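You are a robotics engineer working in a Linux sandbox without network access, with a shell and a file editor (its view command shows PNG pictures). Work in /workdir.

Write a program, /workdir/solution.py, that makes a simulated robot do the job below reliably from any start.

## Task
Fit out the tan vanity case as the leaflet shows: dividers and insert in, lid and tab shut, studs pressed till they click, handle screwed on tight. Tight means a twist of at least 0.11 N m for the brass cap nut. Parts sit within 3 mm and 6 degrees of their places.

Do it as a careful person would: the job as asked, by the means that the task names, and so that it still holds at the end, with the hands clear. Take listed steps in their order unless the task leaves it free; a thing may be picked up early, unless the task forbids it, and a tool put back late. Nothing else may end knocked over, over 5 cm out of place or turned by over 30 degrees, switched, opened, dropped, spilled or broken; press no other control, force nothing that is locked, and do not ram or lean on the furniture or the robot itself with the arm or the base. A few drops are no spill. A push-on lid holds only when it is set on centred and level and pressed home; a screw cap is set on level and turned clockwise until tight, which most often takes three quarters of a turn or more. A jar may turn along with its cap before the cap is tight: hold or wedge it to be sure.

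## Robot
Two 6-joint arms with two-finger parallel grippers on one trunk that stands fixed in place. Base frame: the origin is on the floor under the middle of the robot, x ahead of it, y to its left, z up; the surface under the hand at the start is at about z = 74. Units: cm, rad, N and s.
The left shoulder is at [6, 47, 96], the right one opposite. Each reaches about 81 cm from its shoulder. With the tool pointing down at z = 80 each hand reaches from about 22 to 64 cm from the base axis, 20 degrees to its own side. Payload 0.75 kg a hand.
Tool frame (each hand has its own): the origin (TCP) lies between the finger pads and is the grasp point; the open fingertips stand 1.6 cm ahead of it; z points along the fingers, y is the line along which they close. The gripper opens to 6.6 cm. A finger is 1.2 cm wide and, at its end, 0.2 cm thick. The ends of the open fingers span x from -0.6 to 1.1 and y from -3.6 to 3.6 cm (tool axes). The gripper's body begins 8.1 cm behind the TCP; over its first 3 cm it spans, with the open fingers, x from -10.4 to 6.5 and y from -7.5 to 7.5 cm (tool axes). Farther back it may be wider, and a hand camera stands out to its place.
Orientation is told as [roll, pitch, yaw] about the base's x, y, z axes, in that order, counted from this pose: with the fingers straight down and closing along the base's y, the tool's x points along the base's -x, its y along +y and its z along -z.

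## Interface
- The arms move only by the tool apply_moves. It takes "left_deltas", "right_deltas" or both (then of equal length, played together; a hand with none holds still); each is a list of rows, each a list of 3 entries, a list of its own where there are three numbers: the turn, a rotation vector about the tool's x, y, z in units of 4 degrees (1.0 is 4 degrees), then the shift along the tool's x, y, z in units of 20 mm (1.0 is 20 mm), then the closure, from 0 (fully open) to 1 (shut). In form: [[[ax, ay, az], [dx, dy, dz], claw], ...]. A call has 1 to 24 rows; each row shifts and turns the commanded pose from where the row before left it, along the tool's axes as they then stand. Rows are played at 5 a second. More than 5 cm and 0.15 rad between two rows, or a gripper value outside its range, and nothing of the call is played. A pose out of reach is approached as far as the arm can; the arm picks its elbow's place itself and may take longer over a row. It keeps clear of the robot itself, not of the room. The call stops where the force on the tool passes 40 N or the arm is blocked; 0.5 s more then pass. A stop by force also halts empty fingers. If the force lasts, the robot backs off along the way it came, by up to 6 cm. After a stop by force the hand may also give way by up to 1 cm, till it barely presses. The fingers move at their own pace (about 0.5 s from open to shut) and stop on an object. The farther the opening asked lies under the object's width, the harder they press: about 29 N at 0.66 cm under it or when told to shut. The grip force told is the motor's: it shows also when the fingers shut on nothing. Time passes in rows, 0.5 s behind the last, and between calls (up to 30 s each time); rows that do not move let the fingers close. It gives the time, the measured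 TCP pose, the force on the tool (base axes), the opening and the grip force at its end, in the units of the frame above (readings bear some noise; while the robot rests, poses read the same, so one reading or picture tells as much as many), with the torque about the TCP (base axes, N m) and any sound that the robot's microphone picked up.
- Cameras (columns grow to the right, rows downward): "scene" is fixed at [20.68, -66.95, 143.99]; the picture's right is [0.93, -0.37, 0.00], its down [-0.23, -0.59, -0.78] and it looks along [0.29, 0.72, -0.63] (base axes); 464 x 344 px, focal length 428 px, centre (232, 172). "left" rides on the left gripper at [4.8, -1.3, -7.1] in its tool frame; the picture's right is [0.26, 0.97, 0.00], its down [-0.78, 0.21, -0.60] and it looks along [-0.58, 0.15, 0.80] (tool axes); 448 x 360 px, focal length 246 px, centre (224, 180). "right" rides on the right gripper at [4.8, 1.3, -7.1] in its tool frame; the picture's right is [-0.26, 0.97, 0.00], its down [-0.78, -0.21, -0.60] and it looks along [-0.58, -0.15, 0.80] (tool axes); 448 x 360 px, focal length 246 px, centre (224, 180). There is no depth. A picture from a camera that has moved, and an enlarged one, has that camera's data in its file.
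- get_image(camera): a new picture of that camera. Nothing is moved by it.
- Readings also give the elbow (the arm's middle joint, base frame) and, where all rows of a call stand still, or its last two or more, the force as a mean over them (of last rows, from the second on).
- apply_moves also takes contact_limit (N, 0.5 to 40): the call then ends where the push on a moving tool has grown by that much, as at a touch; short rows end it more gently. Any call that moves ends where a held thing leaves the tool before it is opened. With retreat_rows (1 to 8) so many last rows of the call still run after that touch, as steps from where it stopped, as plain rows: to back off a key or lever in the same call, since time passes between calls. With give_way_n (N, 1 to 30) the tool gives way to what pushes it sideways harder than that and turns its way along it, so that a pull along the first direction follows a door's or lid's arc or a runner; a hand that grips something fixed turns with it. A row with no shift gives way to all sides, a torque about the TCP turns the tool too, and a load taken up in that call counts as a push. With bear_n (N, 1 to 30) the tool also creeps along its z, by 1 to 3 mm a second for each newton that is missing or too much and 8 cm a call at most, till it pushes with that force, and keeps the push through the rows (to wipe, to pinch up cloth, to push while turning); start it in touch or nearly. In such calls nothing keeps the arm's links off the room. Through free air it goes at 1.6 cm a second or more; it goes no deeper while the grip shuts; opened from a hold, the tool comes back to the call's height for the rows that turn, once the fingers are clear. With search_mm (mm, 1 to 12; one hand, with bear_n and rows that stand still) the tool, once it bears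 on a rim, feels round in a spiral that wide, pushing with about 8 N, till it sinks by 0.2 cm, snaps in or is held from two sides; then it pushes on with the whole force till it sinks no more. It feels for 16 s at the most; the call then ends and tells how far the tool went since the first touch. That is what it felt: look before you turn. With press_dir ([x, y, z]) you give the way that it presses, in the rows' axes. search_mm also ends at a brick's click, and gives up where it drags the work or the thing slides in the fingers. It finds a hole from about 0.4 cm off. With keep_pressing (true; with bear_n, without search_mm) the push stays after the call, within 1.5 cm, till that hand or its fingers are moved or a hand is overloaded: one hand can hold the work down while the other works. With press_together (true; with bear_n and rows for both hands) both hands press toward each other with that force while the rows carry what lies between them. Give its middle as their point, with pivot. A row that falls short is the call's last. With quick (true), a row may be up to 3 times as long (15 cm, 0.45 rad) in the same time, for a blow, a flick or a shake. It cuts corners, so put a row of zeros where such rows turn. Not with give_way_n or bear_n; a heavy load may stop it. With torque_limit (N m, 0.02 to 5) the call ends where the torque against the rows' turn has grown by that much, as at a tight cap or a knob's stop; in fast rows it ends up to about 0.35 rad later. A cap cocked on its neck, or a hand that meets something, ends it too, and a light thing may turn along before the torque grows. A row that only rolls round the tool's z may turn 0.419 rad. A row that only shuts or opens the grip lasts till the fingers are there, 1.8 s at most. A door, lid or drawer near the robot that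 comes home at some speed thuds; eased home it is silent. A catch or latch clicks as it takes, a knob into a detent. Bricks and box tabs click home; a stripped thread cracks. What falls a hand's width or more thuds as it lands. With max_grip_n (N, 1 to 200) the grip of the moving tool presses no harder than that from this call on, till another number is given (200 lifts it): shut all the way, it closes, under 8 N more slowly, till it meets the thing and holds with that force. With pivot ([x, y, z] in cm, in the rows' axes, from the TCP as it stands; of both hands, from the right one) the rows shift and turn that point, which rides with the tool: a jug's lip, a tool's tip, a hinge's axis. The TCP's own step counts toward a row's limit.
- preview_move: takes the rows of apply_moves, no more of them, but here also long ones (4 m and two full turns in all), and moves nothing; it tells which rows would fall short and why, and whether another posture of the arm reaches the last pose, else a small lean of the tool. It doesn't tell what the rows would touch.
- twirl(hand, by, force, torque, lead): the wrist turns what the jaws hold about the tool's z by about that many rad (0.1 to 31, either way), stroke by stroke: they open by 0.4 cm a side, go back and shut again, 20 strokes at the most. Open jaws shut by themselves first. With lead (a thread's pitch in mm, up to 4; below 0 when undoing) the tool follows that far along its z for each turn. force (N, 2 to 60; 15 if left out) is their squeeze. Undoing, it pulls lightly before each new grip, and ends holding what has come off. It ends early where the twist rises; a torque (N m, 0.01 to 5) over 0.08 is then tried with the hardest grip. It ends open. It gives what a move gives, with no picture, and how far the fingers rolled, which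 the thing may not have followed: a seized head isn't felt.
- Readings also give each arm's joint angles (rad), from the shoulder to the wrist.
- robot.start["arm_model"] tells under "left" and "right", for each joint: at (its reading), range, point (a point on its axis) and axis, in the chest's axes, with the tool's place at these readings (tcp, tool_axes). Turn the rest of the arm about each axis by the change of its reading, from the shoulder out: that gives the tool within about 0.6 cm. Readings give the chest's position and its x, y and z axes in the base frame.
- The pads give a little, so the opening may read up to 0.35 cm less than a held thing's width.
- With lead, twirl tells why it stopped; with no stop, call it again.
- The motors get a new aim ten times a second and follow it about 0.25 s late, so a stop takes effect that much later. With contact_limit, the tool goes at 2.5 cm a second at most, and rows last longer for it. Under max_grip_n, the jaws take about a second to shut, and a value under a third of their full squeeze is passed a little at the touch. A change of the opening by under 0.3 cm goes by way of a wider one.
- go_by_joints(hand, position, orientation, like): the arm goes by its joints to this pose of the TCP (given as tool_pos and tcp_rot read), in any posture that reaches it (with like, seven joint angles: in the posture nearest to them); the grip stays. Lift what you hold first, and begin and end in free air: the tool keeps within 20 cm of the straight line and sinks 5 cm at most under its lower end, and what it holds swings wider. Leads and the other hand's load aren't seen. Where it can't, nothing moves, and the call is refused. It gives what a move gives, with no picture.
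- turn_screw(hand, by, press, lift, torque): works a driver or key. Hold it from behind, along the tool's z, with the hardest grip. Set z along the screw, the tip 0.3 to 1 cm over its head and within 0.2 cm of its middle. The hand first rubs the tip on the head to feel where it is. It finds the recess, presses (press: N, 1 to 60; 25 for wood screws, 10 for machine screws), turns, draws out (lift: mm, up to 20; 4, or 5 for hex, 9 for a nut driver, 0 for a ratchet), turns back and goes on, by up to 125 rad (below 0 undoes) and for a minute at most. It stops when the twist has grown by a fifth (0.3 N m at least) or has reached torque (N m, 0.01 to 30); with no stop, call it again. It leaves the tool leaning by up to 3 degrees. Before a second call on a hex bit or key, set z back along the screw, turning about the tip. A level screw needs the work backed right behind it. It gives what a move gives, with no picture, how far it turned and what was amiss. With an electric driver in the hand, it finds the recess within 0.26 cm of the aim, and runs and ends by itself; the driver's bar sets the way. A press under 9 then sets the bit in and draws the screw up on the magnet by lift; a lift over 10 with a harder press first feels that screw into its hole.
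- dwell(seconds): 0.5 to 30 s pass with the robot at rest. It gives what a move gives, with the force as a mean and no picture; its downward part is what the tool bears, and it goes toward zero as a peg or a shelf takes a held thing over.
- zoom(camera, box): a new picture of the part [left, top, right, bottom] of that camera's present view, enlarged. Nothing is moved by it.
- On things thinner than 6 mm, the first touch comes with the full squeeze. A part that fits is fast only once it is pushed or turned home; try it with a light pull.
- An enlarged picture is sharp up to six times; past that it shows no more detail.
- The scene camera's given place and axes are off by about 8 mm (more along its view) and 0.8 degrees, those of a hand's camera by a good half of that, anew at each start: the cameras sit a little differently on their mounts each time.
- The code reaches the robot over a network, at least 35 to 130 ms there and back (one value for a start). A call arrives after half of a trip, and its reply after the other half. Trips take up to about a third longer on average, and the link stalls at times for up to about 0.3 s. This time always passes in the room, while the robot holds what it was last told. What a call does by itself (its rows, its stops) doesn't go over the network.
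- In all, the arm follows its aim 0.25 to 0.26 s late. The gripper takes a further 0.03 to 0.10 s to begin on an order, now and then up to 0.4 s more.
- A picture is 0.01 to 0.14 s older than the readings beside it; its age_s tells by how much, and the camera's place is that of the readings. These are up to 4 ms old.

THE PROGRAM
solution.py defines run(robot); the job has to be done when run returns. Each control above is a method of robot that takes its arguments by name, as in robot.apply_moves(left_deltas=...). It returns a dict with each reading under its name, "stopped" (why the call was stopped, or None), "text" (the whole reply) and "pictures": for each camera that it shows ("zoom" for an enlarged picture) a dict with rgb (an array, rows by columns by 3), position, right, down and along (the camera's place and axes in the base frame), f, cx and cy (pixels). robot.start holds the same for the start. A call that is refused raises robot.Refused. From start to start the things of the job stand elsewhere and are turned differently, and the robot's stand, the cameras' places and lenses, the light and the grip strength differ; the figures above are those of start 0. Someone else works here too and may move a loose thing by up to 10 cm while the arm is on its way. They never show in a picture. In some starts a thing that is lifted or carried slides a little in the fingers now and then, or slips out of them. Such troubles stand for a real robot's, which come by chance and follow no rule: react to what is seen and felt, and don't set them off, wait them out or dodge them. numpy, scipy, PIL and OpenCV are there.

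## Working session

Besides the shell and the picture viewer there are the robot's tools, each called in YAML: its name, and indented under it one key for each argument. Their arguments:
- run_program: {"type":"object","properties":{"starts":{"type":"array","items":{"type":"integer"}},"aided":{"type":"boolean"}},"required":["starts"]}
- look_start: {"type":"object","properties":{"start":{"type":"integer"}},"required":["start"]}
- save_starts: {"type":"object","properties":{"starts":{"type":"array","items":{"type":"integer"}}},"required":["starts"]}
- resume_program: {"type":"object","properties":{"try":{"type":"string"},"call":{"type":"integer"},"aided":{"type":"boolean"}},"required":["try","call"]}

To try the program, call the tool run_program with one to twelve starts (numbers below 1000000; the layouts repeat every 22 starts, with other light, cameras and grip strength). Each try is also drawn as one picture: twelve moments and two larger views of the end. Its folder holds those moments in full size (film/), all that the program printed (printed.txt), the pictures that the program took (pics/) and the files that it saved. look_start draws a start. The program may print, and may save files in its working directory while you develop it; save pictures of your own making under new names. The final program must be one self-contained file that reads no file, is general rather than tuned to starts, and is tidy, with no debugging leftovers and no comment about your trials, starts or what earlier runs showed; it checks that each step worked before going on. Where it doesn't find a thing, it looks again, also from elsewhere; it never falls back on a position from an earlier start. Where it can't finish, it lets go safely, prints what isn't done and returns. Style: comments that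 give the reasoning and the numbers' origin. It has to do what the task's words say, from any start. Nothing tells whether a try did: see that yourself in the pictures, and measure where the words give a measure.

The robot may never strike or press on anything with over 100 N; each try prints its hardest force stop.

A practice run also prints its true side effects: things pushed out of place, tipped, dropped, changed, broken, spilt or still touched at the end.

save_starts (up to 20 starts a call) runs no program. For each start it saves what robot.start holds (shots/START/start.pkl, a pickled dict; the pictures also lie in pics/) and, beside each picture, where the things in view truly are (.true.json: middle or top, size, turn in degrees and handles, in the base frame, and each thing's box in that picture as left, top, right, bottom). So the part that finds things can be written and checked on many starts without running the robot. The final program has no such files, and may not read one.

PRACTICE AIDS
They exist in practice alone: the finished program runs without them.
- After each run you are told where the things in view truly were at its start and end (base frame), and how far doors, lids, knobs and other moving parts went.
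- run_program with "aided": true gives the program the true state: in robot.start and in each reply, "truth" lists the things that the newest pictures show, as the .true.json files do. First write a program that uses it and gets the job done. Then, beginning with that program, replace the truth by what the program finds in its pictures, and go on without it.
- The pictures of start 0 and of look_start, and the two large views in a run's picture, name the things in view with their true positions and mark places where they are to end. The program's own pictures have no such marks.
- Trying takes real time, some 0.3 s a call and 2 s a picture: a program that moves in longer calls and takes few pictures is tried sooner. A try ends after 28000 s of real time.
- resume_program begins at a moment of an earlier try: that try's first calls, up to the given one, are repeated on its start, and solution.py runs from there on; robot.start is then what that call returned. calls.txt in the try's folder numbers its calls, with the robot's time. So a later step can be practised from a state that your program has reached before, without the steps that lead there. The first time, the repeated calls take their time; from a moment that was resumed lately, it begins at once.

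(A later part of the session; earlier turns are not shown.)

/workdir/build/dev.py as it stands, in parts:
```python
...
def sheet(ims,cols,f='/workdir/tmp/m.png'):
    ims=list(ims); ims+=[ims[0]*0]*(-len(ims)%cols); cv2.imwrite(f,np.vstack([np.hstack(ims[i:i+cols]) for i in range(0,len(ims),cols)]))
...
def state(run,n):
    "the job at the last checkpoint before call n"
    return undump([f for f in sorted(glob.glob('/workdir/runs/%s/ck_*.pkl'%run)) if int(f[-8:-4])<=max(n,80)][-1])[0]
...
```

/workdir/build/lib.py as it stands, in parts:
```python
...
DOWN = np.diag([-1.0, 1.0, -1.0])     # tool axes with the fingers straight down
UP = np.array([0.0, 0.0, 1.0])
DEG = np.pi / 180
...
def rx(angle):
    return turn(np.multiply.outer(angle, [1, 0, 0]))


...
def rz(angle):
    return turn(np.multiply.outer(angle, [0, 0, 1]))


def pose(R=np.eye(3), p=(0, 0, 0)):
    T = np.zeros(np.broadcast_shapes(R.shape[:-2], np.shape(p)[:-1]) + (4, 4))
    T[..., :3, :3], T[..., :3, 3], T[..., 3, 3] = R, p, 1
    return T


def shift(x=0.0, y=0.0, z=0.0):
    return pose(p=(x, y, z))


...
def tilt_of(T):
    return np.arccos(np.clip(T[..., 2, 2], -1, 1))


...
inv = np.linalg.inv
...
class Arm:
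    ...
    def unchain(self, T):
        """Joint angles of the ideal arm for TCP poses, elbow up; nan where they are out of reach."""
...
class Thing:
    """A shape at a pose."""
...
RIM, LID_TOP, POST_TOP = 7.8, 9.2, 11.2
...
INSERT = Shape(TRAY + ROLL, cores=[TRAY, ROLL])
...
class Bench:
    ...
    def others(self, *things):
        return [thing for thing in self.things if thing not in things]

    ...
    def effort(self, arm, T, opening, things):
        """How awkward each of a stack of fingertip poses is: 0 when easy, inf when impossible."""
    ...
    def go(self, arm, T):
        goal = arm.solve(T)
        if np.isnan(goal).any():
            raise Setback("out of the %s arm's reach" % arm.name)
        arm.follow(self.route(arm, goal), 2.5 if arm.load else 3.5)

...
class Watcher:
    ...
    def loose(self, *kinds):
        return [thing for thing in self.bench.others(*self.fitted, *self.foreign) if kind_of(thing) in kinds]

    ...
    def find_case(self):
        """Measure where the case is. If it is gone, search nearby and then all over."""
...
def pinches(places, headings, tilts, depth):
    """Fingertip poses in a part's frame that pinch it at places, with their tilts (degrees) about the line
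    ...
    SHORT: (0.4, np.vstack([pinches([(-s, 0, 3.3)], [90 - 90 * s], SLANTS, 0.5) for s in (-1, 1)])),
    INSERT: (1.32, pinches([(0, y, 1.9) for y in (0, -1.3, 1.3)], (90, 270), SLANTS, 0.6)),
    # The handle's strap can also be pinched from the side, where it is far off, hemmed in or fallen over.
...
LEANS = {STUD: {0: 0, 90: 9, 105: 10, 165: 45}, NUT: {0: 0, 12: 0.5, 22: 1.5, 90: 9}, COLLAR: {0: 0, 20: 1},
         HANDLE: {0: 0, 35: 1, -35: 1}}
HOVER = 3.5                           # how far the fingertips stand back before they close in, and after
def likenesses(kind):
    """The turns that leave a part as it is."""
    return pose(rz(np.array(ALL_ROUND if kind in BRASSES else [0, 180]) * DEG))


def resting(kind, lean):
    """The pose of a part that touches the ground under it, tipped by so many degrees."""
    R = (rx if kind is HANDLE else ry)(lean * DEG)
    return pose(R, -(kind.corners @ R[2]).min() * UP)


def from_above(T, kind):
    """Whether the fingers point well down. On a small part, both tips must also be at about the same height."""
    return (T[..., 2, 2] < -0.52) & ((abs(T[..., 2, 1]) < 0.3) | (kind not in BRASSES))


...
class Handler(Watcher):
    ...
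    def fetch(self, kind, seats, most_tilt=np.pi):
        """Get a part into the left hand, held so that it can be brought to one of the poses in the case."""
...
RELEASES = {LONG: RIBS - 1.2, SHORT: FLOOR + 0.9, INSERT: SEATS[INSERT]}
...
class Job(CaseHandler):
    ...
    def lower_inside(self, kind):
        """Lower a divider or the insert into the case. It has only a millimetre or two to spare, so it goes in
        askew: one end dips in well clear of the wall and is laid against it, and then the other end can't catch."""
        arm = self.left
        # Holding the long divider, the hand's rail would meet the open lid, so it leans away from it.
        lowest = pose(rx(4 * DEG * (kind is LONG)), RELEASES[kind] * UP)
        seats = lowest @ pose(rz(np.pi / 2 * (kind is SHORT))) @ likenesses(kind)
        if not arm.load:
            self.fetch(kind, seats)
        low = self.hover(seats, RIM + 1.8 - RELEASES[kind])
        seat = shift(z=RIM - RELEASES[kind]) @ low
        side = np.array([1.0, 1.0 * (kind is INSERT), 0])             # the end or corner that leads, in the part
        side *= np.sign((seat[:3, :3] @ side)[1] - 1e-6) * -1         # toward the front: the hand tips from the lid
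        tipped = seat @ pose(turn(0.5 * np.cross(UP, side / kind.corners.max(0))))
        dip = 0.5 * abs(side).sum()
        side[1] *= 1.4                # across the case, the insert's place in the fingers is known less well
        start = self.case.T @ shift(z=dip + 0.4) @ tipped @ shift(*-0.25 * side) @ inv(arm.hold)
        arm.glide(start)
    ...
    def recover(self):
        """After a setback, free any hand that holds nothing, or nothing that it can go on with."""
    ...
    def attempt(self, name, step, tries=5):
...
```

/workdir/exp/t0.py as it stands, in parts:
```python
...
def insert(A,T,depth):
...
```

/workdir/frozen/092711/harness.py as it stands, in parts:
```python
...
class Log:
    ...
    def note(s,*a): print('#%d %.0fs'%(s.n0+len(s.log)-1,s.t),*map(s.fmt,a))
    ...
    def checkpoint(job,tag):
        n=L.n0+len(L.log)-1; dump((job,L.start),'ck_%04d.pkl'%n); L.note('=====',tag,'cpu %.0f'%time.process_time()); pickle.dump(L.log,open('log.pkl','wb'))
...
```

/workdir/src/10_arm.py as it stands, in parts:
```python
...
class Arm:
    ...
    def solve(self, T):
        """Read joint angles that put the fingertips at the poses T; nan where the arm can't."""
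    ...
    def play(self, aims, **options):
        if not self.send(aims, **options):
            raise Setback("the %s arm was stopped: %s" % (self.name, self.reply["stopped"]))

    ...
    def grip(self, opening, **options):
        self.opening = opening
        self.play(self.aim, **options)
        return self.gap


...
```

```bash
cd /workdir; cat >> build/harness.py <<'E'

def drops(poses,kind=INSERT):
    "drop the part at poses in the case's frame, and fetch it again each time"
    def post(J,L):
        arm=J.left; seats=pose(p=RELEASES.get(kind,LID_TOP)*UP)@likenesses(kind)
        for x,y,z,yaw in poses:
            def step(again):
                if again: J.find_case()
                if not arm.load: J.fetch(kind,seats)
                T=J.case.T@pose(rz(yaw*DEG),[x,y,z])@likenesses(kind)@inv(arm.hold)
                J.bench.go(arm,T[np.nan_to_num(abs(arm.solve(T)-arm.q).max(1),nan=9).argmin()])
            lib.checkpoint(J,'drop %s'%[x,y,z,yaw])
            if not J.attempt('drop',step,4): return
            arm.grip(3.0); arm.play(np.array([arm.aim]*2)) if hasattr(arm,'aim') and 0 else None; arm.grip(0); L.note('dropped',arm.gap); J.recover()
            J.attempt('case',lambda again:J.find_case(),2)
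        lib.checkpoint(J,'last'); J.attempt('insert',partial(J.fit_inside,INSERT),4)
    return post
E
tools/dev "tries=5,go_on=False,ck='037_start53/ck_0180.pkl',last=3,post=harness.drops([(1.5,0,11,0),(0,-1.5,11,5),(4,-2,12,25),(0.5,0.3,11,3),(0,-6,12,10),(-9,-2,12,-20),(-3,-4,13,70)])"; cat src/10_arm.py
```

```text
/workdir/frozen/094159


# ---------------------------------------------------------------- arms

JOINTS = [0, 1, 3, 4, 5, 6]           # the third of the seven listed joints is fixed
WIDEST = 6.6
TIP = shift(0.34, 0, 1.6)             # middle of the fingertips' ends in the tool frame
# Half the play that friction leaves between a joint and its aim, found by driving each joint slowly
# to and fro. The shoulder's is per cm of reach, since its friction grows with the load.
PLAY = np.array([2.0, 0.33, 4.5, 1.0, 1.5, 1.5]) * 1e-3
STIFFNESS = np.repeat([340, 45], 3)   # N m a rad, from the force read as an aim passes a contact
DROOP = 0.19e-3                       # the middle of the shoulder's play lies this far down, per cm of reach


class Arm:
    """One arm. q are joint angles as the motors read them; poses are where the fingertips truly are."""

    def __init__(self, robot, name):
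        self.robot, self.name = robot, name
        model = robot.start["arm_model"][name]
        points = np.array(model["point"])
        self.shoulder = points[1] + robot.start["chest position"]
        self.sense = np.sign(model["axis"][0][2])       # the arms mirror each other
        self.limits = np.array(model["range"])[JOINTS]
        upper = points[3] - points[1]
        self.upper, self.fore = norm(upper), norm(points[5] - points[3])
        self.hand = norm(model["tcp"] - points[5])
        heading = rz(self.sense * model["at"][0])[:, 0]
        self.crook = np.arctan2(upper @ heading, upper[2]) - model["at"][1]
        self.offset, self.sag, self.base = np.zeros(6), np.zeros(3), np.eye(4)
        self.read(robot.start)
        self.told_mount = inv(self.chain(self.q)[2]) @ told_camera(robot.start["pictures"][name])
        self.mount, self.fingers, self.white = self.told_mount, TIP, None
        self.resync()
        self.opening, self.heard = WIDEST, ""
        self.load, self.hold = None, None               # the thing in the fingers, and its pose in their frame

    def chain(self, q):
        """Elbow, wrist and TCP pose of the ideal arm."""
        R = rz(self.sense * q[..., 0])
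        elbow = self.shoulder + self.upper * (R @ ry(q[..., 1] + self.crook))[..., 2]
        R = R @ ry(q[..., 1] + q[..., 2])
        wrist = elbow + self.fore * R[..., 2]
        R = R @ rz(self.sense * q[..., 3]) @ ry(q[..., 4]) @ rz(self.sense * q[..., 5])
        return elbow, wrist, pose(R, wrist + self.hand * R[..., 2])

    def unchain(self, T):
        """Joint angles of the ideal arm for TCP poses, elbow up; nan where they are out of reach."""
        d = T[..., :3, 3] - self.hand * T[..., :3, 2] - self.shoulder
        heading, span = np.arctan2(d[..., 1], d[..., 0]), norm(d)
        with np.errstate(invalid="ignore"):
            rise = np.arccos((span ** 2 + self.upper ** 2 - self.fore ** 2) / (2 * span * self.upper))
            fall = np.arccos((span ** 2 + self.fore ** 2 - self.upper ** 2) / (2 * span * self.fore))
        line = np.arccos(d[..., 2] / span)
        lean, slope = line - rise - self.crook, line + np.nan_to_num(fall)
        W = np.swapaxes(rz(heading) @ ry(slope), -1, -2) @ T[..., :3, :3]
        roll, spin = np.arctan2(W[..., 1, 2], W[..., 0, 2]), np.arctan2(W[..., 2, 1], -W[..., 2, 0])
        bend = np.arccos(np.clip(W[..., 2, 2], -1, 1))
        s = self.sense
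        return np.stack([s * heading, lean, slope - lean, s * roll, bend, s * spin], -1)

    def flex(self, q):
        """True minus read joint angles: fixed offsets, and a sag that grows with each pitch joint's lever."""
        out = np.sin(np.stack([q[..., 1] + self.crook, q[..., 1] + q[..., 2],
                               q[..., 1] + q[..., 2] + q[..., 4]], -1))
        error = self.offset + np.zeros_like(q)
        error[..., [1, 2, 4]] += self.sag * (out @ [[1, 0, 0], [0.7, 1, 0], [0.2, 0.3, 1]] - [1.3, 1, 0])
        return error

    def tcp(self, q):
        return self.base @ self.chain(q + self.flex(q))[2]

    def tip(self, q=None):
        return self.tcp(self.q if q is None else q) @ self.fingers

    def solve(self, T):
        """Read joint angles that put the fingertips at the poses T; nan where the arm can't."""
        q = self.unchain(inv(self.base) @ T @ inv(self.fingers))
        q = q - self.flex(q - self.offset)
        low, high = self.limits[:, 0] + 0.06, self.limits[:, 1] - 0.06
        # A nearly straight elbow or wrist can't be steered, and the forearm's roll is kept within a quarter turn.
        low[2:5], high[3] = (0.5, -1.6, 0.15), 1.6
        return np.where(((q > low) & (q < high)).all(-1)[..., None], q, np.nan)

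    def blend(self, q, T, joint_error, angle_error):
        """The joint angles that best agree with q and with a told TCP pose, whose position is good to 0.1 mm."""
        D = inv(T) @ self.chain(q + np.vstack([np.zeros(6), 1e-4 * np.eye(6)]))[2]
        miss = np.c_[D[:, :3, 3] / 0.01, turn_vector(D[:, :3, :3]) / angle_error]
        A = np.vstack([(miss[1:] - miss[0]).T / 1e-4, np.eye(6) / joint_error])
        return q - np.linalg.lstsq(A, np.r_[miss[0], np.zeros(6)], rcond=None)[0]

    def read(self, reply):
        """Take in a reply. Its joints scatter by about 0.6 mrad and the tool's angles by 1.2."""
        self.reply = reply
        n = self.name
        told = pose(Rotation.from_euler("xyz", reply[n + "_tcp_rot"]).as_matrix() @ DOWN, reply[n + "_tool_pos"])
        self.q = self.blend(np.array(reply[n + "_joint angles"])[JOINTS], told, 0.6e-3, 1.2e-3)
        self.gap = reply[n + "_opening"]

    def reach(self, q):
        return norm((self.chain(q)[1] - self.shoulder)[..., :2])

    def aim_for(self, q, slack):
        """The aim that holds the joints at q, each at the place slack (-1 to 1) within its play."""
        lead = slack * PLAY
        lead[1] = (lead[1] - DROOP) * self.reach(q)
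        return q + lead

    def resync(self):
        """After a stop, the robot's commanded pose is the measured one."""
        self.aim, self.command, self.slack = self.q.copy(), self.chain(self.q)[2], np.zeros(6)

    def strides(self, path):
        """Lengths of a joint path's steps at the tool, with 1 rad counted as 30 cm."""
        T = self.chain(path)[2]
        D = inv(T[:-1]) @ T[1:]
        return np.maximum(norm(D[:, :3, 3]), 30 * norm(turn_vector(D[:, :3, :3])))

    def rows(self, aims):
        """The rows that take the commanded pose on through these joint aims."""
        rows = []
        for T in self.chain(aims)[2]:
            D = inv(self.command) @ T
            spin, way = np.round(turn_vector(D[:3, :3]) / (4 * DEG), 2), np.round(D[:3, 3] / 2, 2)
            self.command = self.command @ pose(turn(spin * 4 * DEG), way * 2)
            rows.append([spin.tolist(), way.tolist(), 1 - self.opening / WIDEST])
        self.aim = aims[-1].copy()
        return rows

    def call(self, rows, **options):
        try:
            self.read(self.robot.apply_moves(**{self.name + "_deltas": rows}, **options))
        except self.robot.Refused as refusal:
            self.resync()
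            raise Setback("a move was refused: %s" % refusal)
        self.heard += str(self.reply.get("heard") or "")
        if self.reply["stopped"] or "out of reach" in self.reply["text"]:
            self.resync()
        return not self.reply["stopped"]

    def send(self, aims, **options):
        """Play joint aims, one a row. Tells whether all were played."""
        aims = np.vstack([self.aim, aims])
        splits = (self.strides(aims) / 4.1).astype(int) + 1         # a row may go 5 cm and 0.15 rad
        aims = np.vstack([np.linspace(a, b, n + 1)[1:] for a, b, n in zip(aims, aims[1:], splits)])
        return all(self.call(self.rows(part), **options) for part in np.array_split(aims, -(-len(aims) // 24)))

    def play(self, aims, **options):
        if not self.send(aims, **options):
            raise Setback("the %s arm was stopped: %s" % (self.name, self.reply["stopped"]))

    @staticmethod
    def bounded(error):
        """So much of an aim's error as friction can explain. The rest comes from a touch, and must not add up."""
        most = np.array([8, 8, 12, 15, 15, 15]) * 1e-3
        return error.clip(-most, most)

    def aims_along(self, path, pace, fine=False):
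        """Aims that follow a path of joint angles at up to pace cm a row. Each joint's aim leads it by
        its play, so that the arm keeps to the path in spite of friction. A fine move also carries on
        the error that the aim has at present, and goes in even steps; others ease in and out."""
        path = densify(np.vstack([self.q, path]))
        done = np.r_[0, np.cumsum(self.strides(path) / pace + 1e-6)]
        steps = np.ones(max(round(done[-1]), 1)) if fine else np.r_[0.5, np.ones(int(done[-1])), 0.6, 0.25]
        marks = np.cumsum(steps) / steps.sum() * done[-1]
        trim = self.bounded(self.aim - self.aim_for(self.q, self.slack)) * fine
        aims, last = [], self.q
        for q in np.stack([np.interp(marks, done, joint) for joint in path.T], -1):
            moving = abs(q - last) > 1.5e-3
            self.slack, last = np.where(moving, np.sign(q - last), self.slack), np.where(moving, q, last)
            aims.append(self.aim_for(q, self.slack) + trim)
        return np.array(aims)

    def follow(self, path, pace=3.5):
        """A move through free air. The robot never tells its commanded pose, and rows only add to it. So what
        the move misses by corrects our idea of that pose: wholly if it is more than friction explains."""
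        self.play(self.aims_along(path, pace))
        miss = self.strides(np.array([self.q, path[-1]]))[0]
        self.aim = self.aim + np.clip(miss, 0.3, 1) * (self.q - path[-1])
        self.command = self.chain(self.aim)[2]
        if miss > 0.7:
            note("missed", miss, (self.q - path[-1]) * 1e3)
            self.play(self.aims_along(path[-1:], 1.0))

    def line(self, T, start=None):
        """Joint path for a straight move of the fingertips."""
        path = self.solve(between(self.tip() if start is None else start, T))
        if np.isnan(path[-1]).any():
            raise Setback("out of the %s arm's reach" % self.name)
        return path[~np.isnan(path[:, 0])]

    def glide(self, T, pace=0.5):
        """A short, fine, straight move."""
        self.play(self.aims_along(self.line(T), pace, fine=True))

    def jacobian(self):
        """Shift and turn of the fingertips, in base axes, for a radian of each joint."""
        return gap_between(self.tip(), self.tip(self.q + 1e-4 * np.eye(6))).T / 1e-4

    def nudge(self, T, rows=1):
        """A step of a few mm toward T. The shoulder moves in jerks, so it is left stuck in the middle of its
        play. The wrist has the least play and makes up for what the heavy joints leave; that tilts the tool
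        by half a degree for 2 mm."""
        weights = 1 / np.array([0.02, 0.02, 0.1, 0.02, 0.02, 0.005])
        J, miss = self.jacobian() * weights[:, None], gap_between(self.tip(), T) * weights
        need = np.linalg.lstsq(J * [1, 0, 1, 1, 1, 1], miss, rcond=None)[0]
        need = np.linalg.lstsq(J * (abs(need) > [4e-3, 1, 2.5e-3, 0, 0, 0]), miss, rcond=None)[0].clip(-0.05, 0.05)
        slack = np.where(abs(need) > 1.5e-3, np.sign(need), self.slack * [0.6, 0, 0.6, 1, 1, 1])
        aim = self.aim_for(self.q, self.slack)
        # Joints overshoot a little as they break loose, so the last few mrad are held back.
        aim += self.bounded(self.aim - aim) + need - 0.4 * need.clip(-4e-3, 4e-3) + 0.7 * (slack - self.slack) * PLAY
        aims = np.linspace(self.aim, aim, rows + 1)[np.r_[1:rows + 1, rows]]
        # The robot passes over changes under about 2 mm. So the shoulder's aim zigzags within its play,
        # which moves nothing.
        aims[:, 1] = self.aim_for(self.q, slack)[1] - 0.008 * (np.arange(rows, -1, -1) % 2)
        self.slack = slack
        self.play(aims)

    def close_in(self, T, attempt):
        """The shoulder joins in only if it is off by more than its jerks, and less readily each time."""
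        if abs(self.solve(T)[1] - self.q[1]) > 0.006 + 0.003 * attempt:
            self.glide(T, 0.3)
        else:
            self.nudge(T)

    def settle(self, T, within=0.05, tries=8):
        for attempt in range(tries):
            if norm(gap_between(self.tip(), T) * [1, 1, 0.5, 0, 0, 4]) < within * (1 + attempt / 8):
                break
            self.close_in(T, attempt)
        note("settle", attempt, gap_between(T, self.tip()) * [10, 10, 10, 57, 57, 57])

    def dip(self, T, depth):
        """From a few mm above the pose T, sink through it and on by depth. Only the shoulder turns, so the
        fingertips keep to one arc however it jerks; the wrist first sets them on the arc that meets T."""
        for attempt in range(7):
            swing = self.jacobian()[:, 1]
            height = np.clip(self.tip()[2, 3] - T[2, 3], 0.2, 0.7)
            start = shift(*swing[:3] / swing[2] * height) @ T
            if norm(gap_between(self.tip(), start) * [1, 1, 0.3, 0, 0, 3]) < 0.03 + 0.005 * attempt:
                break
            self.close_in(start, attempt + 1)
        note("dip", attempt, height, gap_between(start, self.tip()) * [10, 10, 10, 57, 57, 57])
        aim, self.slack[1] = self.aim.copy(), 1
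        aim[1] = self.aim_for(self.q, self.slack)[1] - (height + depth) / swing[2]
        self.play(np.linspace(self.aim, aim, 6)[1:])

    def press(self, force, rows=4):
        """Bear straight down on what the fingertips, or what they hold, already touch."""
        yielding = -force * self.jacobian()[2] / 100 / STIFFNESS
        self.slack = np.sign(yielding) * (abs(yielding) > 2e-3)
        self.play(np.linspace(self.aim, self.aim_for(self.q, self.slack) + yielding, rows + 1)[1:])

    def spin(self, angle, step, **options):
        """Turn the last joint alone, by step rad a row. Tells whether it went all the way."""
        count = min(int(abs(angle) / step) + 1, 24)
        units = round(angle / count / (4 * DEG), 2)
        rows = [[[0, 0, float(self.sense * units)], [0, 0, 0], 1 - self.opening / WIDEST]] * count
        self.aim[5] += count * units * 4 * DEG
        self.command = self.command @ pose(rz(self.sense * count * units * 4 * DEG))
        return self.call(rows, **options)

    def grip(self, opening, **options):
        self.opening = opening
        self.play(self.aim, **options)
        return self.gap


def densify(path, step=0.02):
    """The same joint path with no gap over step rad."""
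    parts = [np.linspace(a, b, int(abs(b - a).max() / step) + 2)[1:] for a, b in zip(path, path[1:])]
    return np.vstack([path[:1]] + parts)


def between(A, B, step=0.7):
    """Poses along the straight way from A to B."""
    spin, way = turn_vector(B[:3, :3] @ A[:3, :3].T), (B - A)[:3, 3]
    share = np.linspace(0, 1, int(max(norm(way), 12 * norm(spin)) / step) + 2)[:, None]
    return pose(turn(share * spin) @ A[:3, :3], A[:3, 3] + share * way)


def told_camera(picture):
    u, _, v = np.linalg.svd(np.c_[picture["right"], picture["down"], picture["along"]])
    return pose(u @ v, picture["position"])
```

resume_program:
  try: "037_start53"
  call: 180
  aided: true

```text
start 53: the program ran to its end; ended at 646 s after 174 calls; force stops 0; side effects: none; picture: runs/040_start53/film.png
truly, at the start (base frame, cm): tan vanity case middle [51.2, 23.0, 77.9], turned 13.0 degrees; long divider middle [50.3, 48.4, 76.8], turned -17.0 degrees; short divider middle [49.1, 44.2, 76.8], turned -17.0 degrees; cream jewellery insert middle [32.1, 20.1, 75.3], turned -87.0 degrees; leather handle middle [43.9, 36.6, 75.5], turned -165.0 degrees; brass handle collar middle [29.0, -4.2, 74.3], turned 164.0 degrees; brass handle collar middle [68.1, 16.0, 74.3], turned 144.0 degrees; brass cap nut middle [59.7, -2.6, 75.0], turned -148.0 degrees; brass corner stud middle [33.1, -14.6, 74.8], turned -102.0 degrees; brass corner stud middle [52.1, 13.1, 74.8], turned 104.0 degrees; brass corner stud middle [40.3, 12.3, 74.8], turned 49.0 degrees; closing tab middle [49.1, 32.0, 94.7], turned to 85.0 degrees (shut 0.0, open 100.0); vanity case lid middle [49.5, 30.3, 87.1], turned to 102.0 degrees (shut 0.0, open 102.0); fittings board middle [45.5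, 0.5, 74.5], turned -90.0 degrees; roller cheek middle [48.5, -18.5, 76.3], turned -90.0 degrees; white paint trough middle [33.7, -24.5, 75.5], turned -90.0 degrees
truly, at the end (base frame, cm): tan vanity case middle [52.1, 27.7, 77.9], turned -145.0 degrees; long divider middle [52.2, 27.7, 76.7], turned 35.0 degrees; short divider middle [52.2, 27.7, 76.7], turned -55.0 degrees; cream jewellery insert middle [47.8, 35.7, 78.8], turned 37.0 degrees; leather handle middle [39.9, 39.5, 75.5], turned -157.0 degrees; brass handle collar middle [29.0, -4.2, 74.3], turned 164.0 degrees; brass handle collar middle [68.1, 16.0, 74.3], turned 144.0 degrees; brass corner stud middle [33.1, -14.6, 74.8], turned -102.0 degrees; divider stand middle [49.7, 46.3, 75.0], turned -107.0 degrees; grey suede eraser middle [29.8, 61.3, 75.5], turned -94.0 degrees; vanity case lid middle [56.4, 21.5, 87.1], turned to 102.0 degrees (shut 0.0, open 102.0); white cleaner bottle middle [35.8, 64.3, 77.7], turned -90.0 degrees; closing tab middle [57.4, 20.1, 94.7], turned to 85.9 degrees (shut 0.0, open 100.0); trough lid middle [32.5, -35.8, 75.2], turned -90.0 degrees; red thumb nut middle [31.0, -51.5, 74.7], turned -90.0 degrees; black bearing keeper middle [39.5, -51.8, 75.8], turned -90.0 degrees
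truly, parts that move: closing tab turns from 0 (shut) to 100 (open) degrees: 85 at the start, 85 to 85.9 on the way, 85.9 at the end; vanity case lid turns from 0 (shut) to 102 (open) degrees: 102 at the start, 102 to 102 on the way, 102 at the end
```

```bash
cd /workdir; tools/o 040_start53 | grep -v -E "settle|grip 1.3" | cut -c1-200
```

```text
#180 0s ===== end cpu 1
#181 320s ===== drop [1.5, 0, 11, 0] cpu 1
#185 327s confirm 0.56 In[32.37 20.51 75.33] y-86.5 t0 (true [32.1 20.1 75.3] y-87.0 t0)
#185 327s fetch 0.00 0.00
#187 331s hover 0.75 [0.29 -0.35 -0.16 -0.06 -0.34 0.1] In[32.39 20.47 75.31] y-86.4 t0 (true [32.1 20.1 75.3] y-87.0 t0)
#198 347s dropped 0.00
#202 355s case 0.42 [0.34 -0.46 -0.24 -0.1 -0.15 0.08] Ca[52.37 28.27 77.97] y-144.3 t0 (true [52.2 27.6 77.9] y-145.0 t0)
#202 355s ===== drop [0, -1.5, 11, 5] cpu 2
#215 387s confirm 0.61 In[51.69 27.83 81.83] y-144.0 t10 (true [51.5 27.2 81.7] y-145.0 t11)
#215 387s fetch 0.08 0.00
#218 396s hover 0.67 [-0.8 -0.38 -0.45 -0.03 0.13 0.11] In[51.61 27.79 81.78] y-143.8 t10 (true [51.5 27.2 81.7] y-145.0 t11)
#226 406s dropped 0.00
#231 417s case 0.48 [0.19 -0.47 0.02 -0 -0.1 0.06] Ca[52.39 28.22 77.97] y-144.2 t0 (true [52.2 27.7 77.9] y-145.0 t0)
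#231 417s ===== drop [4, -2, 12, 25] cpu 5
#244 444s confirm 0.66 In[52.15 28.97 83.05] y41.5 t12 (true [52 28.4 83] y-139.0 t12)
#244 444s fetch 0.93 10.00
#246 450s hover 0.61 [-0.74 0.92 -0.13 0.14 0.07 -0.03] In[52.08 29.05 83.03] y41.4 t12 (true [52 28.4 83] y-139.0 t12)
#256 469s dropped 0.00
#260 476s case 0.50 [-0.34 -0.02 -0.05 -0.02 -0.07 -0.01] Ca[52.36 28.22 77.97] y-144.2 t0 (true [52.1 27.7 77.9] y-145.0 t0)
#260 476s ===== drop [0.5, 0.3, 11, 3] cpu 8
#273 505s confirm 0.62 In[48.02 27.64 83.15] y-121.0 t0 (true [47.8 27 83.1] y58.0 t0)
#273 505s fetch 1.09 20.00
#275 507s hover 0.73 [0.75 -0.63 -0.31 -0.07 -0.15 -0.01] In[48.09 27.58 83.12] y-121.0 t0 (true [47.8 27 83.1] y58.0 t0)
#283 518s dropped 0.00
#287 524s case 0.42 [-0.54 0.13 0.09 0 -0.02 0.01] Ca[52.31 28.23 77.98] y-144.2 t0 (true [52.1 27.7 77.9] y-145.0 t0)
#287 524s ===== drop [0, -6, 12, 10] cpu 11
#299 548s confirm 0.52 In[52.02 27.75 83.16] y39.0 t0 (true [51.8 27.1 83.1] y38.0 t0)
#299 548s fetch 0.01 0.00
#301 554s hover 0.68 [-1.14 -0.05 -0.25 0.24 0.04 0.09] In[51.91 27.74 83.13] y39.1 t0 (true [51.8 27.1 83.1] y38.0 t0)
#312 567s dropped 0.00
#317 577s case 0.64 [0.28 -0.07 -0.05 -0.02 -0.04 -0.05] Ca[52.33 28.22 77.97] y-144.3 t0 (true [52.1 27.7 77.9] y-145.0 t0)
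#317 577s ===== drop [-9, -2, 12, -20] cpu 15
#330 605s confirm 0.51 In[47.96 36.18 78.94] y-142.2 t91 (true [47.8 35.7 78.8] y37.0 t90)
#330 605s fetch inf False
drop: neither hand can take the insert
#334 612s case 0.65 [-0.19 0.09 0.1 -0.05 -0.04 -0.04] Ca[52.31 28.23 77.98] y-144.3 t0 (true [52.1 27.7 77.9] y-145.0 t0)
#338 619s confirm 0.51 In[47.94 36.18 78.96] y-142.3 t91 (true [47.8 35.7 78.8] y37.0 t90)
#338 619s fetch inf False
drop: neither hand can take the insert
#342 625s case 0.64 [0.12 -0.05 0.14 -0.01 -0.02 -0] Ca[52.33 28.23 78] y-144.3 t0 (true [52.1 27.7 77.9] y-145.0 t0)
#346 632s confirm 0.52 In[47.96 36.16 78.95] y-142.3 t91 (true [47.8 35.7 78.8] y37.0 t90)
#346 632s fetch inf False
drop: neither hand can take the insert
#350 639s case 0.64 [-0.04 0.04 -0.12 -0.05 -0.06 0.02] Ca[52.32 28.23 77.99] y-144.3 t0 (true [52.1 27.7 77.9] y-145.0 t0)
#354 646s confirm 0.52 In[47.96 36.17 78.96] y-142.3 t91 (true [47.8 35.7 78.8] y37.0 t90)
#354 646s fetch inf False
drop: neither hand can take the insert
#354 646s end cpu 21
```

```bash
cd /workdir/build; ls ../runs/040_start53/ ../runs/040_start53/film | head -40; cat > ../tmp/a.py <<'E'
from dev import *
fs=sorted(glob.glob('/workdir/runs/040_start53/pics/*.png'),key=lambda f:int(os.path.basename(f).split('_')[0]))
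ims=[cv2.resize(cv2.imread(f),(448,360)) for f in fs[-18:-14]+fs[-2:]]
sheet(ims,3)
E
python - < ../tmp/a.py
```

```text
../runs/040_start53/:
calls.txt
ck_0180.pkl
ck_0181.pkl
ck_0202.pkl
ck_0231.pkl
ck_0260.pkl
ck_0287.pkl
ck_0317.pkl
film
film.png
log.pkl
out.txt
pics
printed.txt
solution.py

../runs/040_start53/film:
00_315s.png
01_333s.png
02_355s.png
03_396s.png
04_420s.png
05_444s.png
06_468s.png
07_496s.png
08_524s.png
09_584s.png
10_619s.png
11_646s.png
```

View /workdir/tmp/m.png

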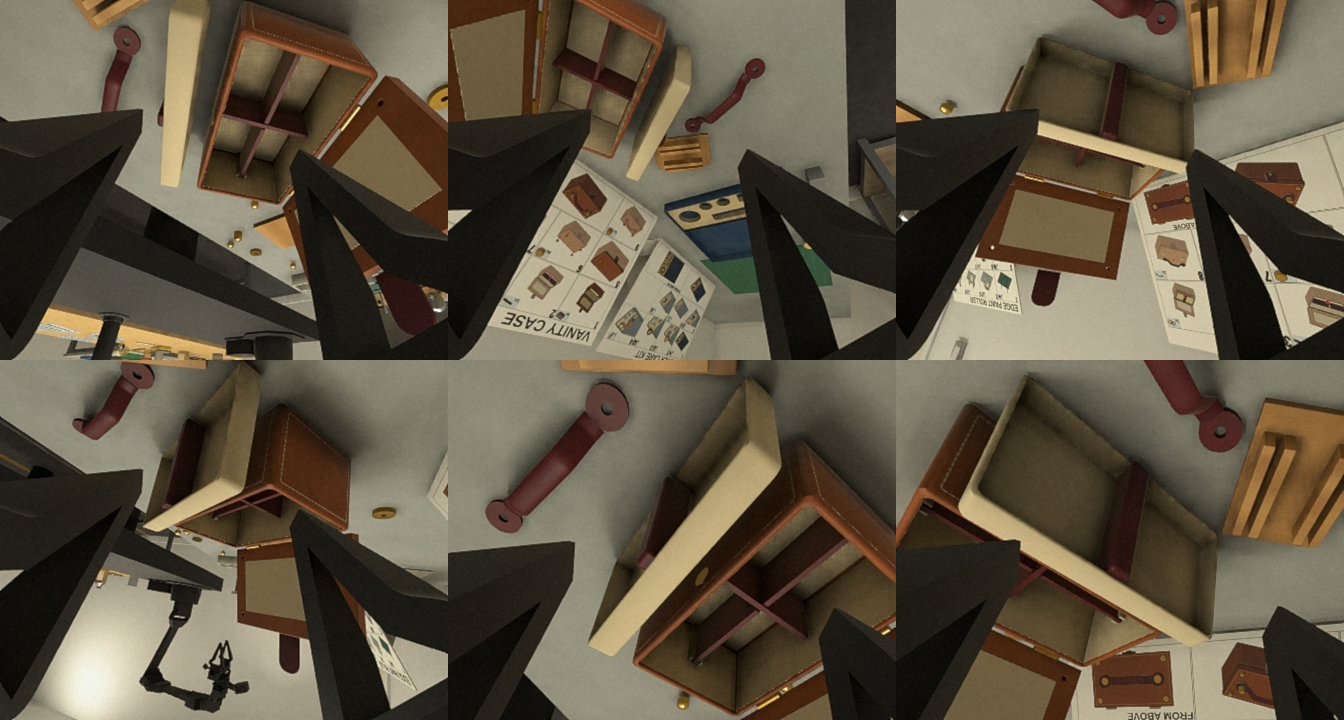

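```bash
cd /workdir/build; cat ../src/60_bench.py
```

```text
# ---------------------------------------------------------------- the bench, and ways across it

def clutter(views, known, spots):
    """Two maps of the table in cells of 1 cm: how high things of unknown shape stand, and where it is bare."""
    def judge(flat, darkest):
        def blocked(colours, expected):
            smooth = cv2.GaussianBlur(colours, (0, 0), 1.2)
            like, bright = materials(smooth), smooth.mean(2)
            even = cv2.morphologyEx(bright, cv2.MORPH_GRADIENT, np.ones((3, 3))) < 0.14 * bright
            table = (like[..., GREY] > 0.3) & (bright > darkest) & (bright < 1.2) & even
            free = table | ndimage.binary_dilation((like[..., flat] > 0.3).any(2) | (expected != NOTHING), iterations=3)
            return cv2.morphologyEx(np.uint8(~free), cv2.MORPH_CLOSE, np.ones((9, 9))), np.ones_like(bright)
        return blocked

    def closed(values, size):
        return ndimage.grey_closing(values * 1.0, size)

    ground = np.c_[ROOM[:, :2], [TABLE + 0.5, TABLE + 1]]
    floor = Votes(views, known, ground, 1.0, judge([BRASS], 0.55))
    bare = floor.share[..., 0] < 0.55
    wood = votes_for(SEAT, views, known, ground, 1.0).share[..., 0] > 0.5
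    wood = closed(ndimage.binary_opening(wood, np.ones((2, 2))), 5)
    # Space is free where pictures look through it at the table, at wood, at brass or at a known thing.
    blocked = Votes(views, known, ROOM + 1.5 * UP, 1.0, judge([WOOD, BRASS], 0)).share
    height = closed(np.cumprod(blocked > 0.72, 2).sum(2), 5)
    # Grey things show only by their outlines or by tracked spots, so whatever leaves a trace counts as
    # 5 cm high. The table's front edge and the shadows round known things don't.
    on_table = np.maximum.accumulate(bare.mean(1) > 0.5).cumsum()[:, None] > 1
    crowded = (norm(spots[:, None] - spots) < 4).sum(1) > 2
    spots = spots[crowded & (np.min([thing.distance(spots) for thing in known], 0) > 2.5)]
    tops = np.zeros_like(height)
    cells = np.clip(np.rint(spots[:, :2] - ROOM[0, :2]).astype(int), 0, np.array(tops.shape) - 1)
    np.maximum.at(tops, tuple(cells.T), spots[:, 2] - TABLE)
    apart = np.min([thing.distance(floor.places + np.outer([0, 8, 16], UP)).min(2) for thing in known], 0) > 2.5
    trace = ((blocked[..., 0] > 0.5) | ~bare | (tops > 2.5)) & apart & on_table
    trace = closed(trace > ndimage.maximum_filter(wood, 5), 5)
    # Broad things hide the space above them. The spots tracked on them tell how high they really are.
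    tops = np.maximum.accumulate(ndimage.maximum_filter(tops * trace, (3, 21)))
    height = np.clip(height, np.maximum(tops, 5), np.maximum(tops + 3, 9))
    return np.maximum(height * trace, wood) * on_table, on_table & (trace + wood == 0)


# The hand in the fingertips' frame: the rail that the fingers run on, the camera, the bracket opposite
# it and the motor, after the sizes that the task gives.
HAND = thinned(Shape([block((-2.3, 1.7), (-7.5, 7.5), (-11.6, -9.4), DARK),
                      block((1.7, 6.3), (-3.2, 3.2), (-12, -8.7), DARK),
                      block((-11.8, -2.3), (-2.8, 2.8), (-15.6, -11.1), DARK),
                      block((-3.5, 3.5), (-3.5, 3.5), (-24, -11.6), DARK)]).edges[:, 0], 90)
FINGER_SKIN = np.vstack([FINGER[:4], thinned(FINGERS[0].edges[:, 0], 26)])
SAFE = 2.5                            # clearance that is ample for a move at speed
LIFT = np.array([0, -1, 0, 0, 1, 0])  # raises the hand by about 5 cm for 0.1 rad, and keeps its tilt


def hand_skin(opening):
    finger = FINGER_SKIN + [0, opening / 2, 0]
    return np.vstack([finger, finger * [1, -1, 1], HAND])


def from_robot(points):
    """Distances from the robot's own deck and the arms' footings. Their sizes are those by which preview_move keeps
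    the hand off them, and a cm more, since the calibration may shift the whole scene by that much."""
    x, y, z = np.moveaxis(points, -1, 0)
    return np.minimum(np.maximum(x - 17.5, z - 84), np.maximum(np.hypot(x - 6, abs(y) - 47) - 9, z - 112))


class Bench:
    """The known things on the table, and a field of distances from the table and all else."""

    def __init__(self):
        self.things, self.heights, self.field, self.bare = [], None, None, None

    def chart(self, views, spots):
        self.heights, bare = clutter(views, self.things, spots)
        solid = np.arange(-2.5, 40) < self.heights[..., None]
        self.field = (ndimage.distance_transform_edt(~solid) - ndimage.distance_transform_edt(solid)) + solid - 0.5
        self.bare = ndimage.distance_transform_edt(np.pad(bare, 1))[1:-1, 1:-1] - 0.5

    def others(self, *things):
        return [thing for thing in self.things if thing not in things]

    def height(self, points):
        return ndimage.map_coordinates(self.heights, np.moveaxis(points[..., :2] - ROOM[0, :2], -1, 0), order=0)

    def bareness(self, points):
        """How far the table under each point is bare all round."""
        return ndimage.map_coordinates(self.bare, np.moveaxis(points[..., :2] - ROOM[0, :2], -1, 0), order=1)

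    def distance(self, points, things):
        cells = np.moveaxis(points - [*ROOM[0, :2], TABLE - 2.5], -1, 0)
        out = np.minimum(ndimage.map_coordinates(self.field, cells, order=1, mode="nearest"), from_robot(points)).clip(max=3)
        for thing in things:
            near = points[..., 2] < thing.middle[2] + thing.shape.radius + 3
            out[near] = np.minimum(out[near], thing.distance(points[near]))
        return out

    def clearances(self, arm, q, opening, things):
        """For each posture, the distances of points on the hand and forearm, and what each should have."""
        skin = hand_skin(opening)
        elbow, wrist = [moved(arm.base, joint) for joint in arm.chain(q + arm.flex(q))[:2]]
        forearm = np.linspace(wrist, elbow, 10, axis=1) - 4.5 * UP
        distances = self.distance(np.concatenate([moved(arm.tip(q), skin), forearm], 1), things)
        # The fingertips are placed to a millimetre and may brush the table; the rest is known more roughly.
        return distances, np.r_[np.interp(-skin[:, 2], [0, 3, 9], [0.1, 0.6, 1.0]), np.ones(10)]

    def effort(self, arm, T, opening, things):
        """How awkward each of a stack of fingertip poses is: 0 when easy, inf when impossible."""
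        q = arm.solve(T)
        cost = strain(q)
        able = np.isfinite(cost)
        if able.any():
            distances, wanted = self.clearances(arm, q[able], opening, things)
            room = ((distances + 0.3) / (wanted + 0.3)).min(1)
            cost[able] += np.where(room > 0.35, 4 * np.maximum(1.4 - room, 0) ** 2, np.inf)
        return cost

    def route(self, arm, goal):
        """A joint path to a goal: straight if that is clear, else rising at the start and sinking at the end.
        Where neither does, as beside the open lid, branches grow at random from both ends till two can be joined."""
        things, chance = self.others(arm.load), np.random.default_rng(0)

        def gaps(path):
            least = self.clearances(arm, path, max(arm.gap, arm.opening), things)[0].min(1)
            if arm.load:
                carried = moved(arm.tip(path) @ arm.hold, arm.load.shape.skin)
                least = np.minimum(least, self.distance(carried, things).min(1))
            return least

        def length(a, b):             # roughly in cm
            return norm((b - a) * [45, 45, 30, 20, 20, 8])

        def price(a, b):
            clear = gaps(densify(np.array([a, b]), 0.025))
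            return length(a, b) * np.mean(1 + 3 * np.maximum(SAFE - clear, 0) ** 2) if clear.min() > floor else np.inf

        floor = min(0.8, gaps(np.array([arm.q, goal])).min() - 0.15)
        trees = [[(0, [arm.q])], [(0, [goal])]]         # each branch is its price and its postures
        for scatter in (0, 0.5, 1, 1, 1.5, 2):
            for tree, rise in itertools.product(trees, (0.06, 0.13, 0.22, 0.33, 0.46) + (0, 0.1, 0.3) * 8 * (scatter > 0)):
                cost, way = tree[chance.integers(len(tree)) if scatter else 0]
                stop = way[-1] + rise * LIFT + scatter * chance.normal(0, [0.1, 0.05, 0.15, 0, 0.1, 0.3])
                stop = np.clip(stop, *(arm.limits + [0.03, -0.03]).T)
                cost += price(way[-1], stop) if stop[2] > 0.5 else np.inf
                tree += [(cost, way + [stop])] * int(cost < np.inf)
            pairs = [(a + b + length(out[-1], back[-1]), a + b, out, back) for a, out in trees[0] for b, back in trees[1]]
            pairs = [pairs[k] for k in chance.permutation(len(pairs))[:60]]
            best, lowest = None, np.inf
            for least, cost, out, back in sorted(pairs, key=lambda pair: pair[0]):
                if least < lowest and (cost := cost + price(out[-1], back[-1])) < lowest:
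                    best, lowest = out + back[::-1], cost
            if best:
                return densify(np.array(best), 0.025)
        raise Setback("no clear way for the %s arm" % arm.name)

    def go(self, arm, T):
        goal = arm.solve(T)
        if np.isnan(goal).any():
            raise Setback("out of the %s arm's reach" % arm.name)
        arm.follow(self.route(arm, goal), 2.5 if arm.load else 3.5)

    def inspect(self, arm, thing, count=2, width=None):
        """Views of a thing from different sides. They show width cm, or else the thing with a margin."""
        width = width or 2 * thing.shape.radius + 9
        if not arm.load:
            arm.opening = WIDEST
        heading, slant, far = [a.ravel() for a in np.meshgrid(np.arange(0, 360, 24) * DEG,
                                                              np.array([18, 32, 46, 58]) * DEG, [1, 1.3, 1.7])]
        # The thing is sighted 20 degrees off the fingers' line, where they leave the picture free.
        aim = (inv(arm.fingers) @ arm.mount)[:3, 3] + np.outer(far * np.clip(width, 16, 27), ry(-20 * DEG) @ UP)
        T = pose(rz(heading) @ ry(20 * DEG - slant) @ DOWN, thing.middle) @ pose(p=-aim)
        q, things = arm.solve(T), self.others(arm.load)
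        cost = strain(q) / 3 + 1.5 * far + 2 * abs(slant - 0.65)
        points, sights = moved(thing.T, thing.shape.skin[:24]), np.zeros((len(T), 3))
        for k in np.flatnonzero(np.isfinite(cost)):
            camera = arm.tcp(q[k]) @ arm.mount
            rays, local = points - camera[:3, 3], moved(inv(camera), points)
            carried = [Thing(arm.load.shape, T[k] @ arm.hold)] if arm.load else []
            hand = fingers_at(T[k], arm.gap if arm.load else WIDEST) + carried
            seen = cast(camera[:3, 3], unit(rays), self.others(thing, arm.load) + hand)[0] > norm(rays) - 0.5
            seen &= (abs(local[:, :2]) < local[:, 2:] * [0.88, 0.7]).all(1)       # the picture's half sizes over f
            seen &= from_robot(np.linspace(points, camera[:3, 3], 20)).min(0) > 0.3
            room = min([self.clearances(arm, q[k:k + 1], WIDEST, things)[0].min()]
                       + [self.distance(moved(load.T, load.shape.skin), things).min() for load in carried])
            cost[k] += 6 * (1 - seen.mean()) if room > 2 and seen.any() else np.inf
            sights[k] = unit(rays.mean(0))
        views = []
        while len(views) < count and np.isfinite(cost.min()):
            k = np.nanargmin(cost + 0.3 * abs(q - arm.q).max(1))
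            self.go(arm, T[k])
            views.append(snap(arm, thing.middle, width))
            cost += 12 * np.maximum(sights @ sights[k] - 0.55, 0)
        if not views:
            raise Setback("the %s hand can't get a view there" % arm.name)
        return views


def strain(q):
    """The cost of postures with the elbow or the wrist nearly straight, or a joint near the end of its use."""
    excess = np.stack([(0.95 - q[..., 2]) / 0.3, (abs(q[..., 3]) - 1.25) / 0.2, (0.5 - q[..., 4]) / 0.25,
                       (abs(q[..., 5]) - 2.6) / 0.25])
    return np.nan_to_num((np.maximum(excess, 0) ** 2).sum(0), nan=np.inf)
```

```bash
cd /workdir/build; cat > ../tmp/a.py <<'E'
from dev import *
J=state('040_start53',320)
for sg in (1,-1):
    T=pose(rz(37.8*DEG)@rx(sg*90*DEG),[47.96,36.18,78.9])@shift(z=-1.3)
    if T[:3,2]@(T[:3,3]-J.case.middle)>0: break
p=Thing(INSERT,T); J.bench.things=J.bench.others(*J.loose(INSERT))+[p]
G=pinches([(0, y, 1.9) for y in (0,)], (90, 270), (30,40,50,60,-30,-40,-50,-60), 0.6)
for g in G:
    if from_above(T@g,INSERT): print('%.0f'%(tilt_of(g@pose(DOWN))/DEG),(T@g)[:3,0],[ (a.unchain(inv(a.base)@T@g@inv(a.fingers)),J.bench.effort(a,(T@g)[None],2.0,J.bench.others(p))) for a in J.arms[:1]])
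E
python - < ../tmp/a.py
```

```text
40 [ 0.39 -0.51  0.77] [(array([-0.08,  0.5 ,  2.23,  1.77,  0.71,  0.53]), array([inf]))]
50 [ 0.47 -0.61  0.64] [(array([-0.01,  0.44,  2.18,  1.48,  0.54,  0.88]), array([0.81]))]
60 [ 0.53 -0.68  0.5 ] [(array([0.06, 0.41, 2.11, 1.01, 0.46, 1.4 ]), array([0.04]))]
40 [-0.39  0.51 -0.77] [(array([-0.07,  0.48,  2.22,  1.76,  0.7 , -2.58]), array([inf]))]
50 [-0.47  0.61 -0.64] [(array([-0.  ,  0.43,  2.17,  1.46,  0.53, -2.22]), array([0.62]))]
60 [-0.53  0.68 -0.5 ] [(array([ 0.07,  0.41,  2.09,  0.98,  0.46, -1.7 ]), array([0.04]))]
```

```bash
cd /workdir; cat > tmp/e.py <<'E'
import sys; sys.path.insert(0,'/workdir/tools'); from ed import *
sub('(90, 270), SLANTS, 0.6)),','(90, 270), SLANTS + (-50, 50), 0.6)),')
sub('HANDLE: {0: 0, 35: 1, -35: 1}}','HANDLE: {0: 0, 35: 1, -35: 1}, INSERT: {0: 0, 25: 1, -25: 1}}')
sub('R = (rx if kind is HANDLE else ry)(lean * DEG)','R = (ry if kind in BRASSES else rx)(lean * DEG)')
sub('self.fetch(kind, seats)\n','self.fetch(kind, seats, 45 * DEG)\n')
E
python tmp/e.py; tools/dev "tries=5,go_on=False,ck='040_start53/ck_0317.pkl',first=99,post=harness.drops([(-9,-2,12,-20),(-3,-4,13,70),(7,1,12,0)])"
```

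```text
/workdir/frozen/094938
```

resume_program:
  try: "040_start53"
  call: 317
  aided: true

```text
start 53: the program ran to its end; ended at 713 s after 69 calls; force stops 0; side effects: none; picture: runs/041_start53/film.png
truly, at the start (base frame, cm): tan vanity case middle [51.2, 23.0, 77.9], turned 13.0 degrees; long divider middle [50.3, 48.4, 76.8], turned -17.0 degrees; short divider middle [49.1, 44.2, 76.8], turned -17.0 degrees; cream jewellery insert middle [32.1, 20.1, 75.3], turned -87.0 degrees; leather handle middle [43.9, 36.6, 75.5], turned -165.0 degrees; brass handle collar middle [29.0, -4.2, 74.3], turned 164.0 degrees; brass handle collar middle [68.1, 16.0, 74.3], turned 144.0 degrees; brass cap nut middle [59.7, -2.6, 75.0], turned -148.0 degrees; brass corner stud middle [33.1, -14.6, 74.8], turned -102.0 degrees; brass corner stud middle [52.1, 13.1, 74.8], turned 104.0 degrees; brass corner stud middle [40.3, 12.3, 74.8], turned 49.0 degrees; closing tab middle [49.1, 32.0, 94.7], turned to 85.0 degrees (shut 0.0, open 100.0); vanity case lid middle [49.5, 30.3, 87.1], turned to 102.0 degrees (shut 0.0, open 102.0); fittings board middle [45.5, 0.5, 74.5], turned -90.0 degrees; roller cheek middle [48.5, -18.5, 76.3], turned -90.0 degrees; white paint trough middle [33.7, -24.5, 75.5], turned -90.0 degrees
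truly, at the end (base frame, cm): tan vanity case middle [52.1, 27.7, 77.9], turned -145.0 degrees; long divider middle [52.2, 27.7, 76.7], turned 35.0 degrees; short divider middle [52.2, 27.7, 76.7], turned -55.0 degrees; cream jewellery insert middle [62.1, 37.6, 80.2], turned -171.0 degrees; leather handle middle [43.3, 37.0, 75.5], turned -163.0 degrees; brass handle collar middle [29.0, -4.2, 74.3], turned 164.0 degrees; brass handle collar middle [68.1, 16.0, 74.3], turned 144.0 degrees; brass corner stud middle [33.1, -14.6, 74.8], turned -102.0 degrees; divider stand middle [49.7, 46.3, 75.0], turned -107.0 degrees; leaflet middle [77.4, 43.7, 87.3], turned -81.0 degrees; vanity case lid middle [56.4, 21.5, 87.1], turned to 102.0 degrees (shut 0.0, open 102.0); closing tab middle [57.4, 20.1, 94.7], turned to 86.3 degrees (shut 0.0, open 100.0); brown oil bottle middle [35.8, 58.3, 77.3], turned -90.0 degrees; trough lid middle [32.5, -35.8, 75.2], turned -90.0 degrees; blue gift box middle [50.6, 74.0, 75.2], turned -90.0 degrees; white cleaner bottle middle [35.8, 64.3, 77.7], turned -90.0 degrees
truly, parts that move: closing tab turns from 0 (shut) to 100 (open) degrees: 85 at the start, 85 to 86.6 on the way, 86.3 at the end; vanity case lid turns from 0 (shut) to 102 (open) degrees: 102 at the start, 102 to 102 on the way, 102 at the end
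```

```bash
cd /workdir; tools/o 041_start53 | grep -v -E "settle|grip 1.3" | cut -c1-200
```

```text
#317 0s ===== end cpu 1
#318 581s ===== drop [-9, -2, 12, -20] cpu 1
#331 608s confirm 0.56 In[49.21 35.51 79.08] y-144.0 t73 (true [49.1 35 79] y35.0 t73)
#331 608s fetch 3.98 30.00
#333 610s hover 0.58 [0.49 -0.07 1.15 0.45 0.53 0.1] In[49.26 35.5 79.21] y-143.9 t73 (true [49.1 35 79] y35.0 t73)
#346 634s dropped 0.00
#350 643s case 0.60 [0.3 0.02 0 -0.03 -0.16 0.02] Ca[52.35 28.22 77.97] y-144.2 t0 (true [52.1 27.7 77.9] y-145.0 t0)
#350 643s ===== drop [-3, -4, 13, 70] cpu 4
#362 668s confirm 0.53 In[62.14 38.46 80.34] y10.3 t33 (true [62.1 37.6 80.2] y-171.0 t32)
#362 668s fetch inf False
drop: neither hand can take the insert
#366 676s case 0.59 [-0.32 1.14 0.1 0.02 -0.07 -0.07] Ca[52.33 28.34 77.98] y-144.3 t0 (true [52.1 27.7 77.9] y-145.0 t0)
#370 684s confirm 0.63 In[62.18 38.43 80.28] y10.2 t33 (true [62.1 37.6 80.2] y-171.0 t32)
#370 684s fetch inf False
drop: neither hand can take the insert
#374 691s case 0.60 [-0.15 -0.12 0.17 0.02 -0.04 0.01] Ca[52.32 28.32 78] y-144.3 t0 (true [52.1 27.7 77.9] y-145.0 t0)
#378 699s confirm 0.63 In[62.19 38.43 80.27] y10.2 t33 (true [62.1 37.6 80.2] y-171.0 t32)
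#378 699s fetch inf False
drop: neither hand can take the insert
#382 706s case 0.61 [-0.08 -0.14 -0.03 0.01 -0.04 0] Ca[52.31 28.31 78] y-144.3 t0 (true [52.1 27.7 77.9] y-145.0 t0)
#386 713s confirm 0.62 In[62.18 38.43 80.27] y10.2 t33 (true [62.1 37.6 80.2] y-171.0 t32)
#386 713s fetch inf False
drop: neither hand can take the insert
#386 713s end cpu 10
```

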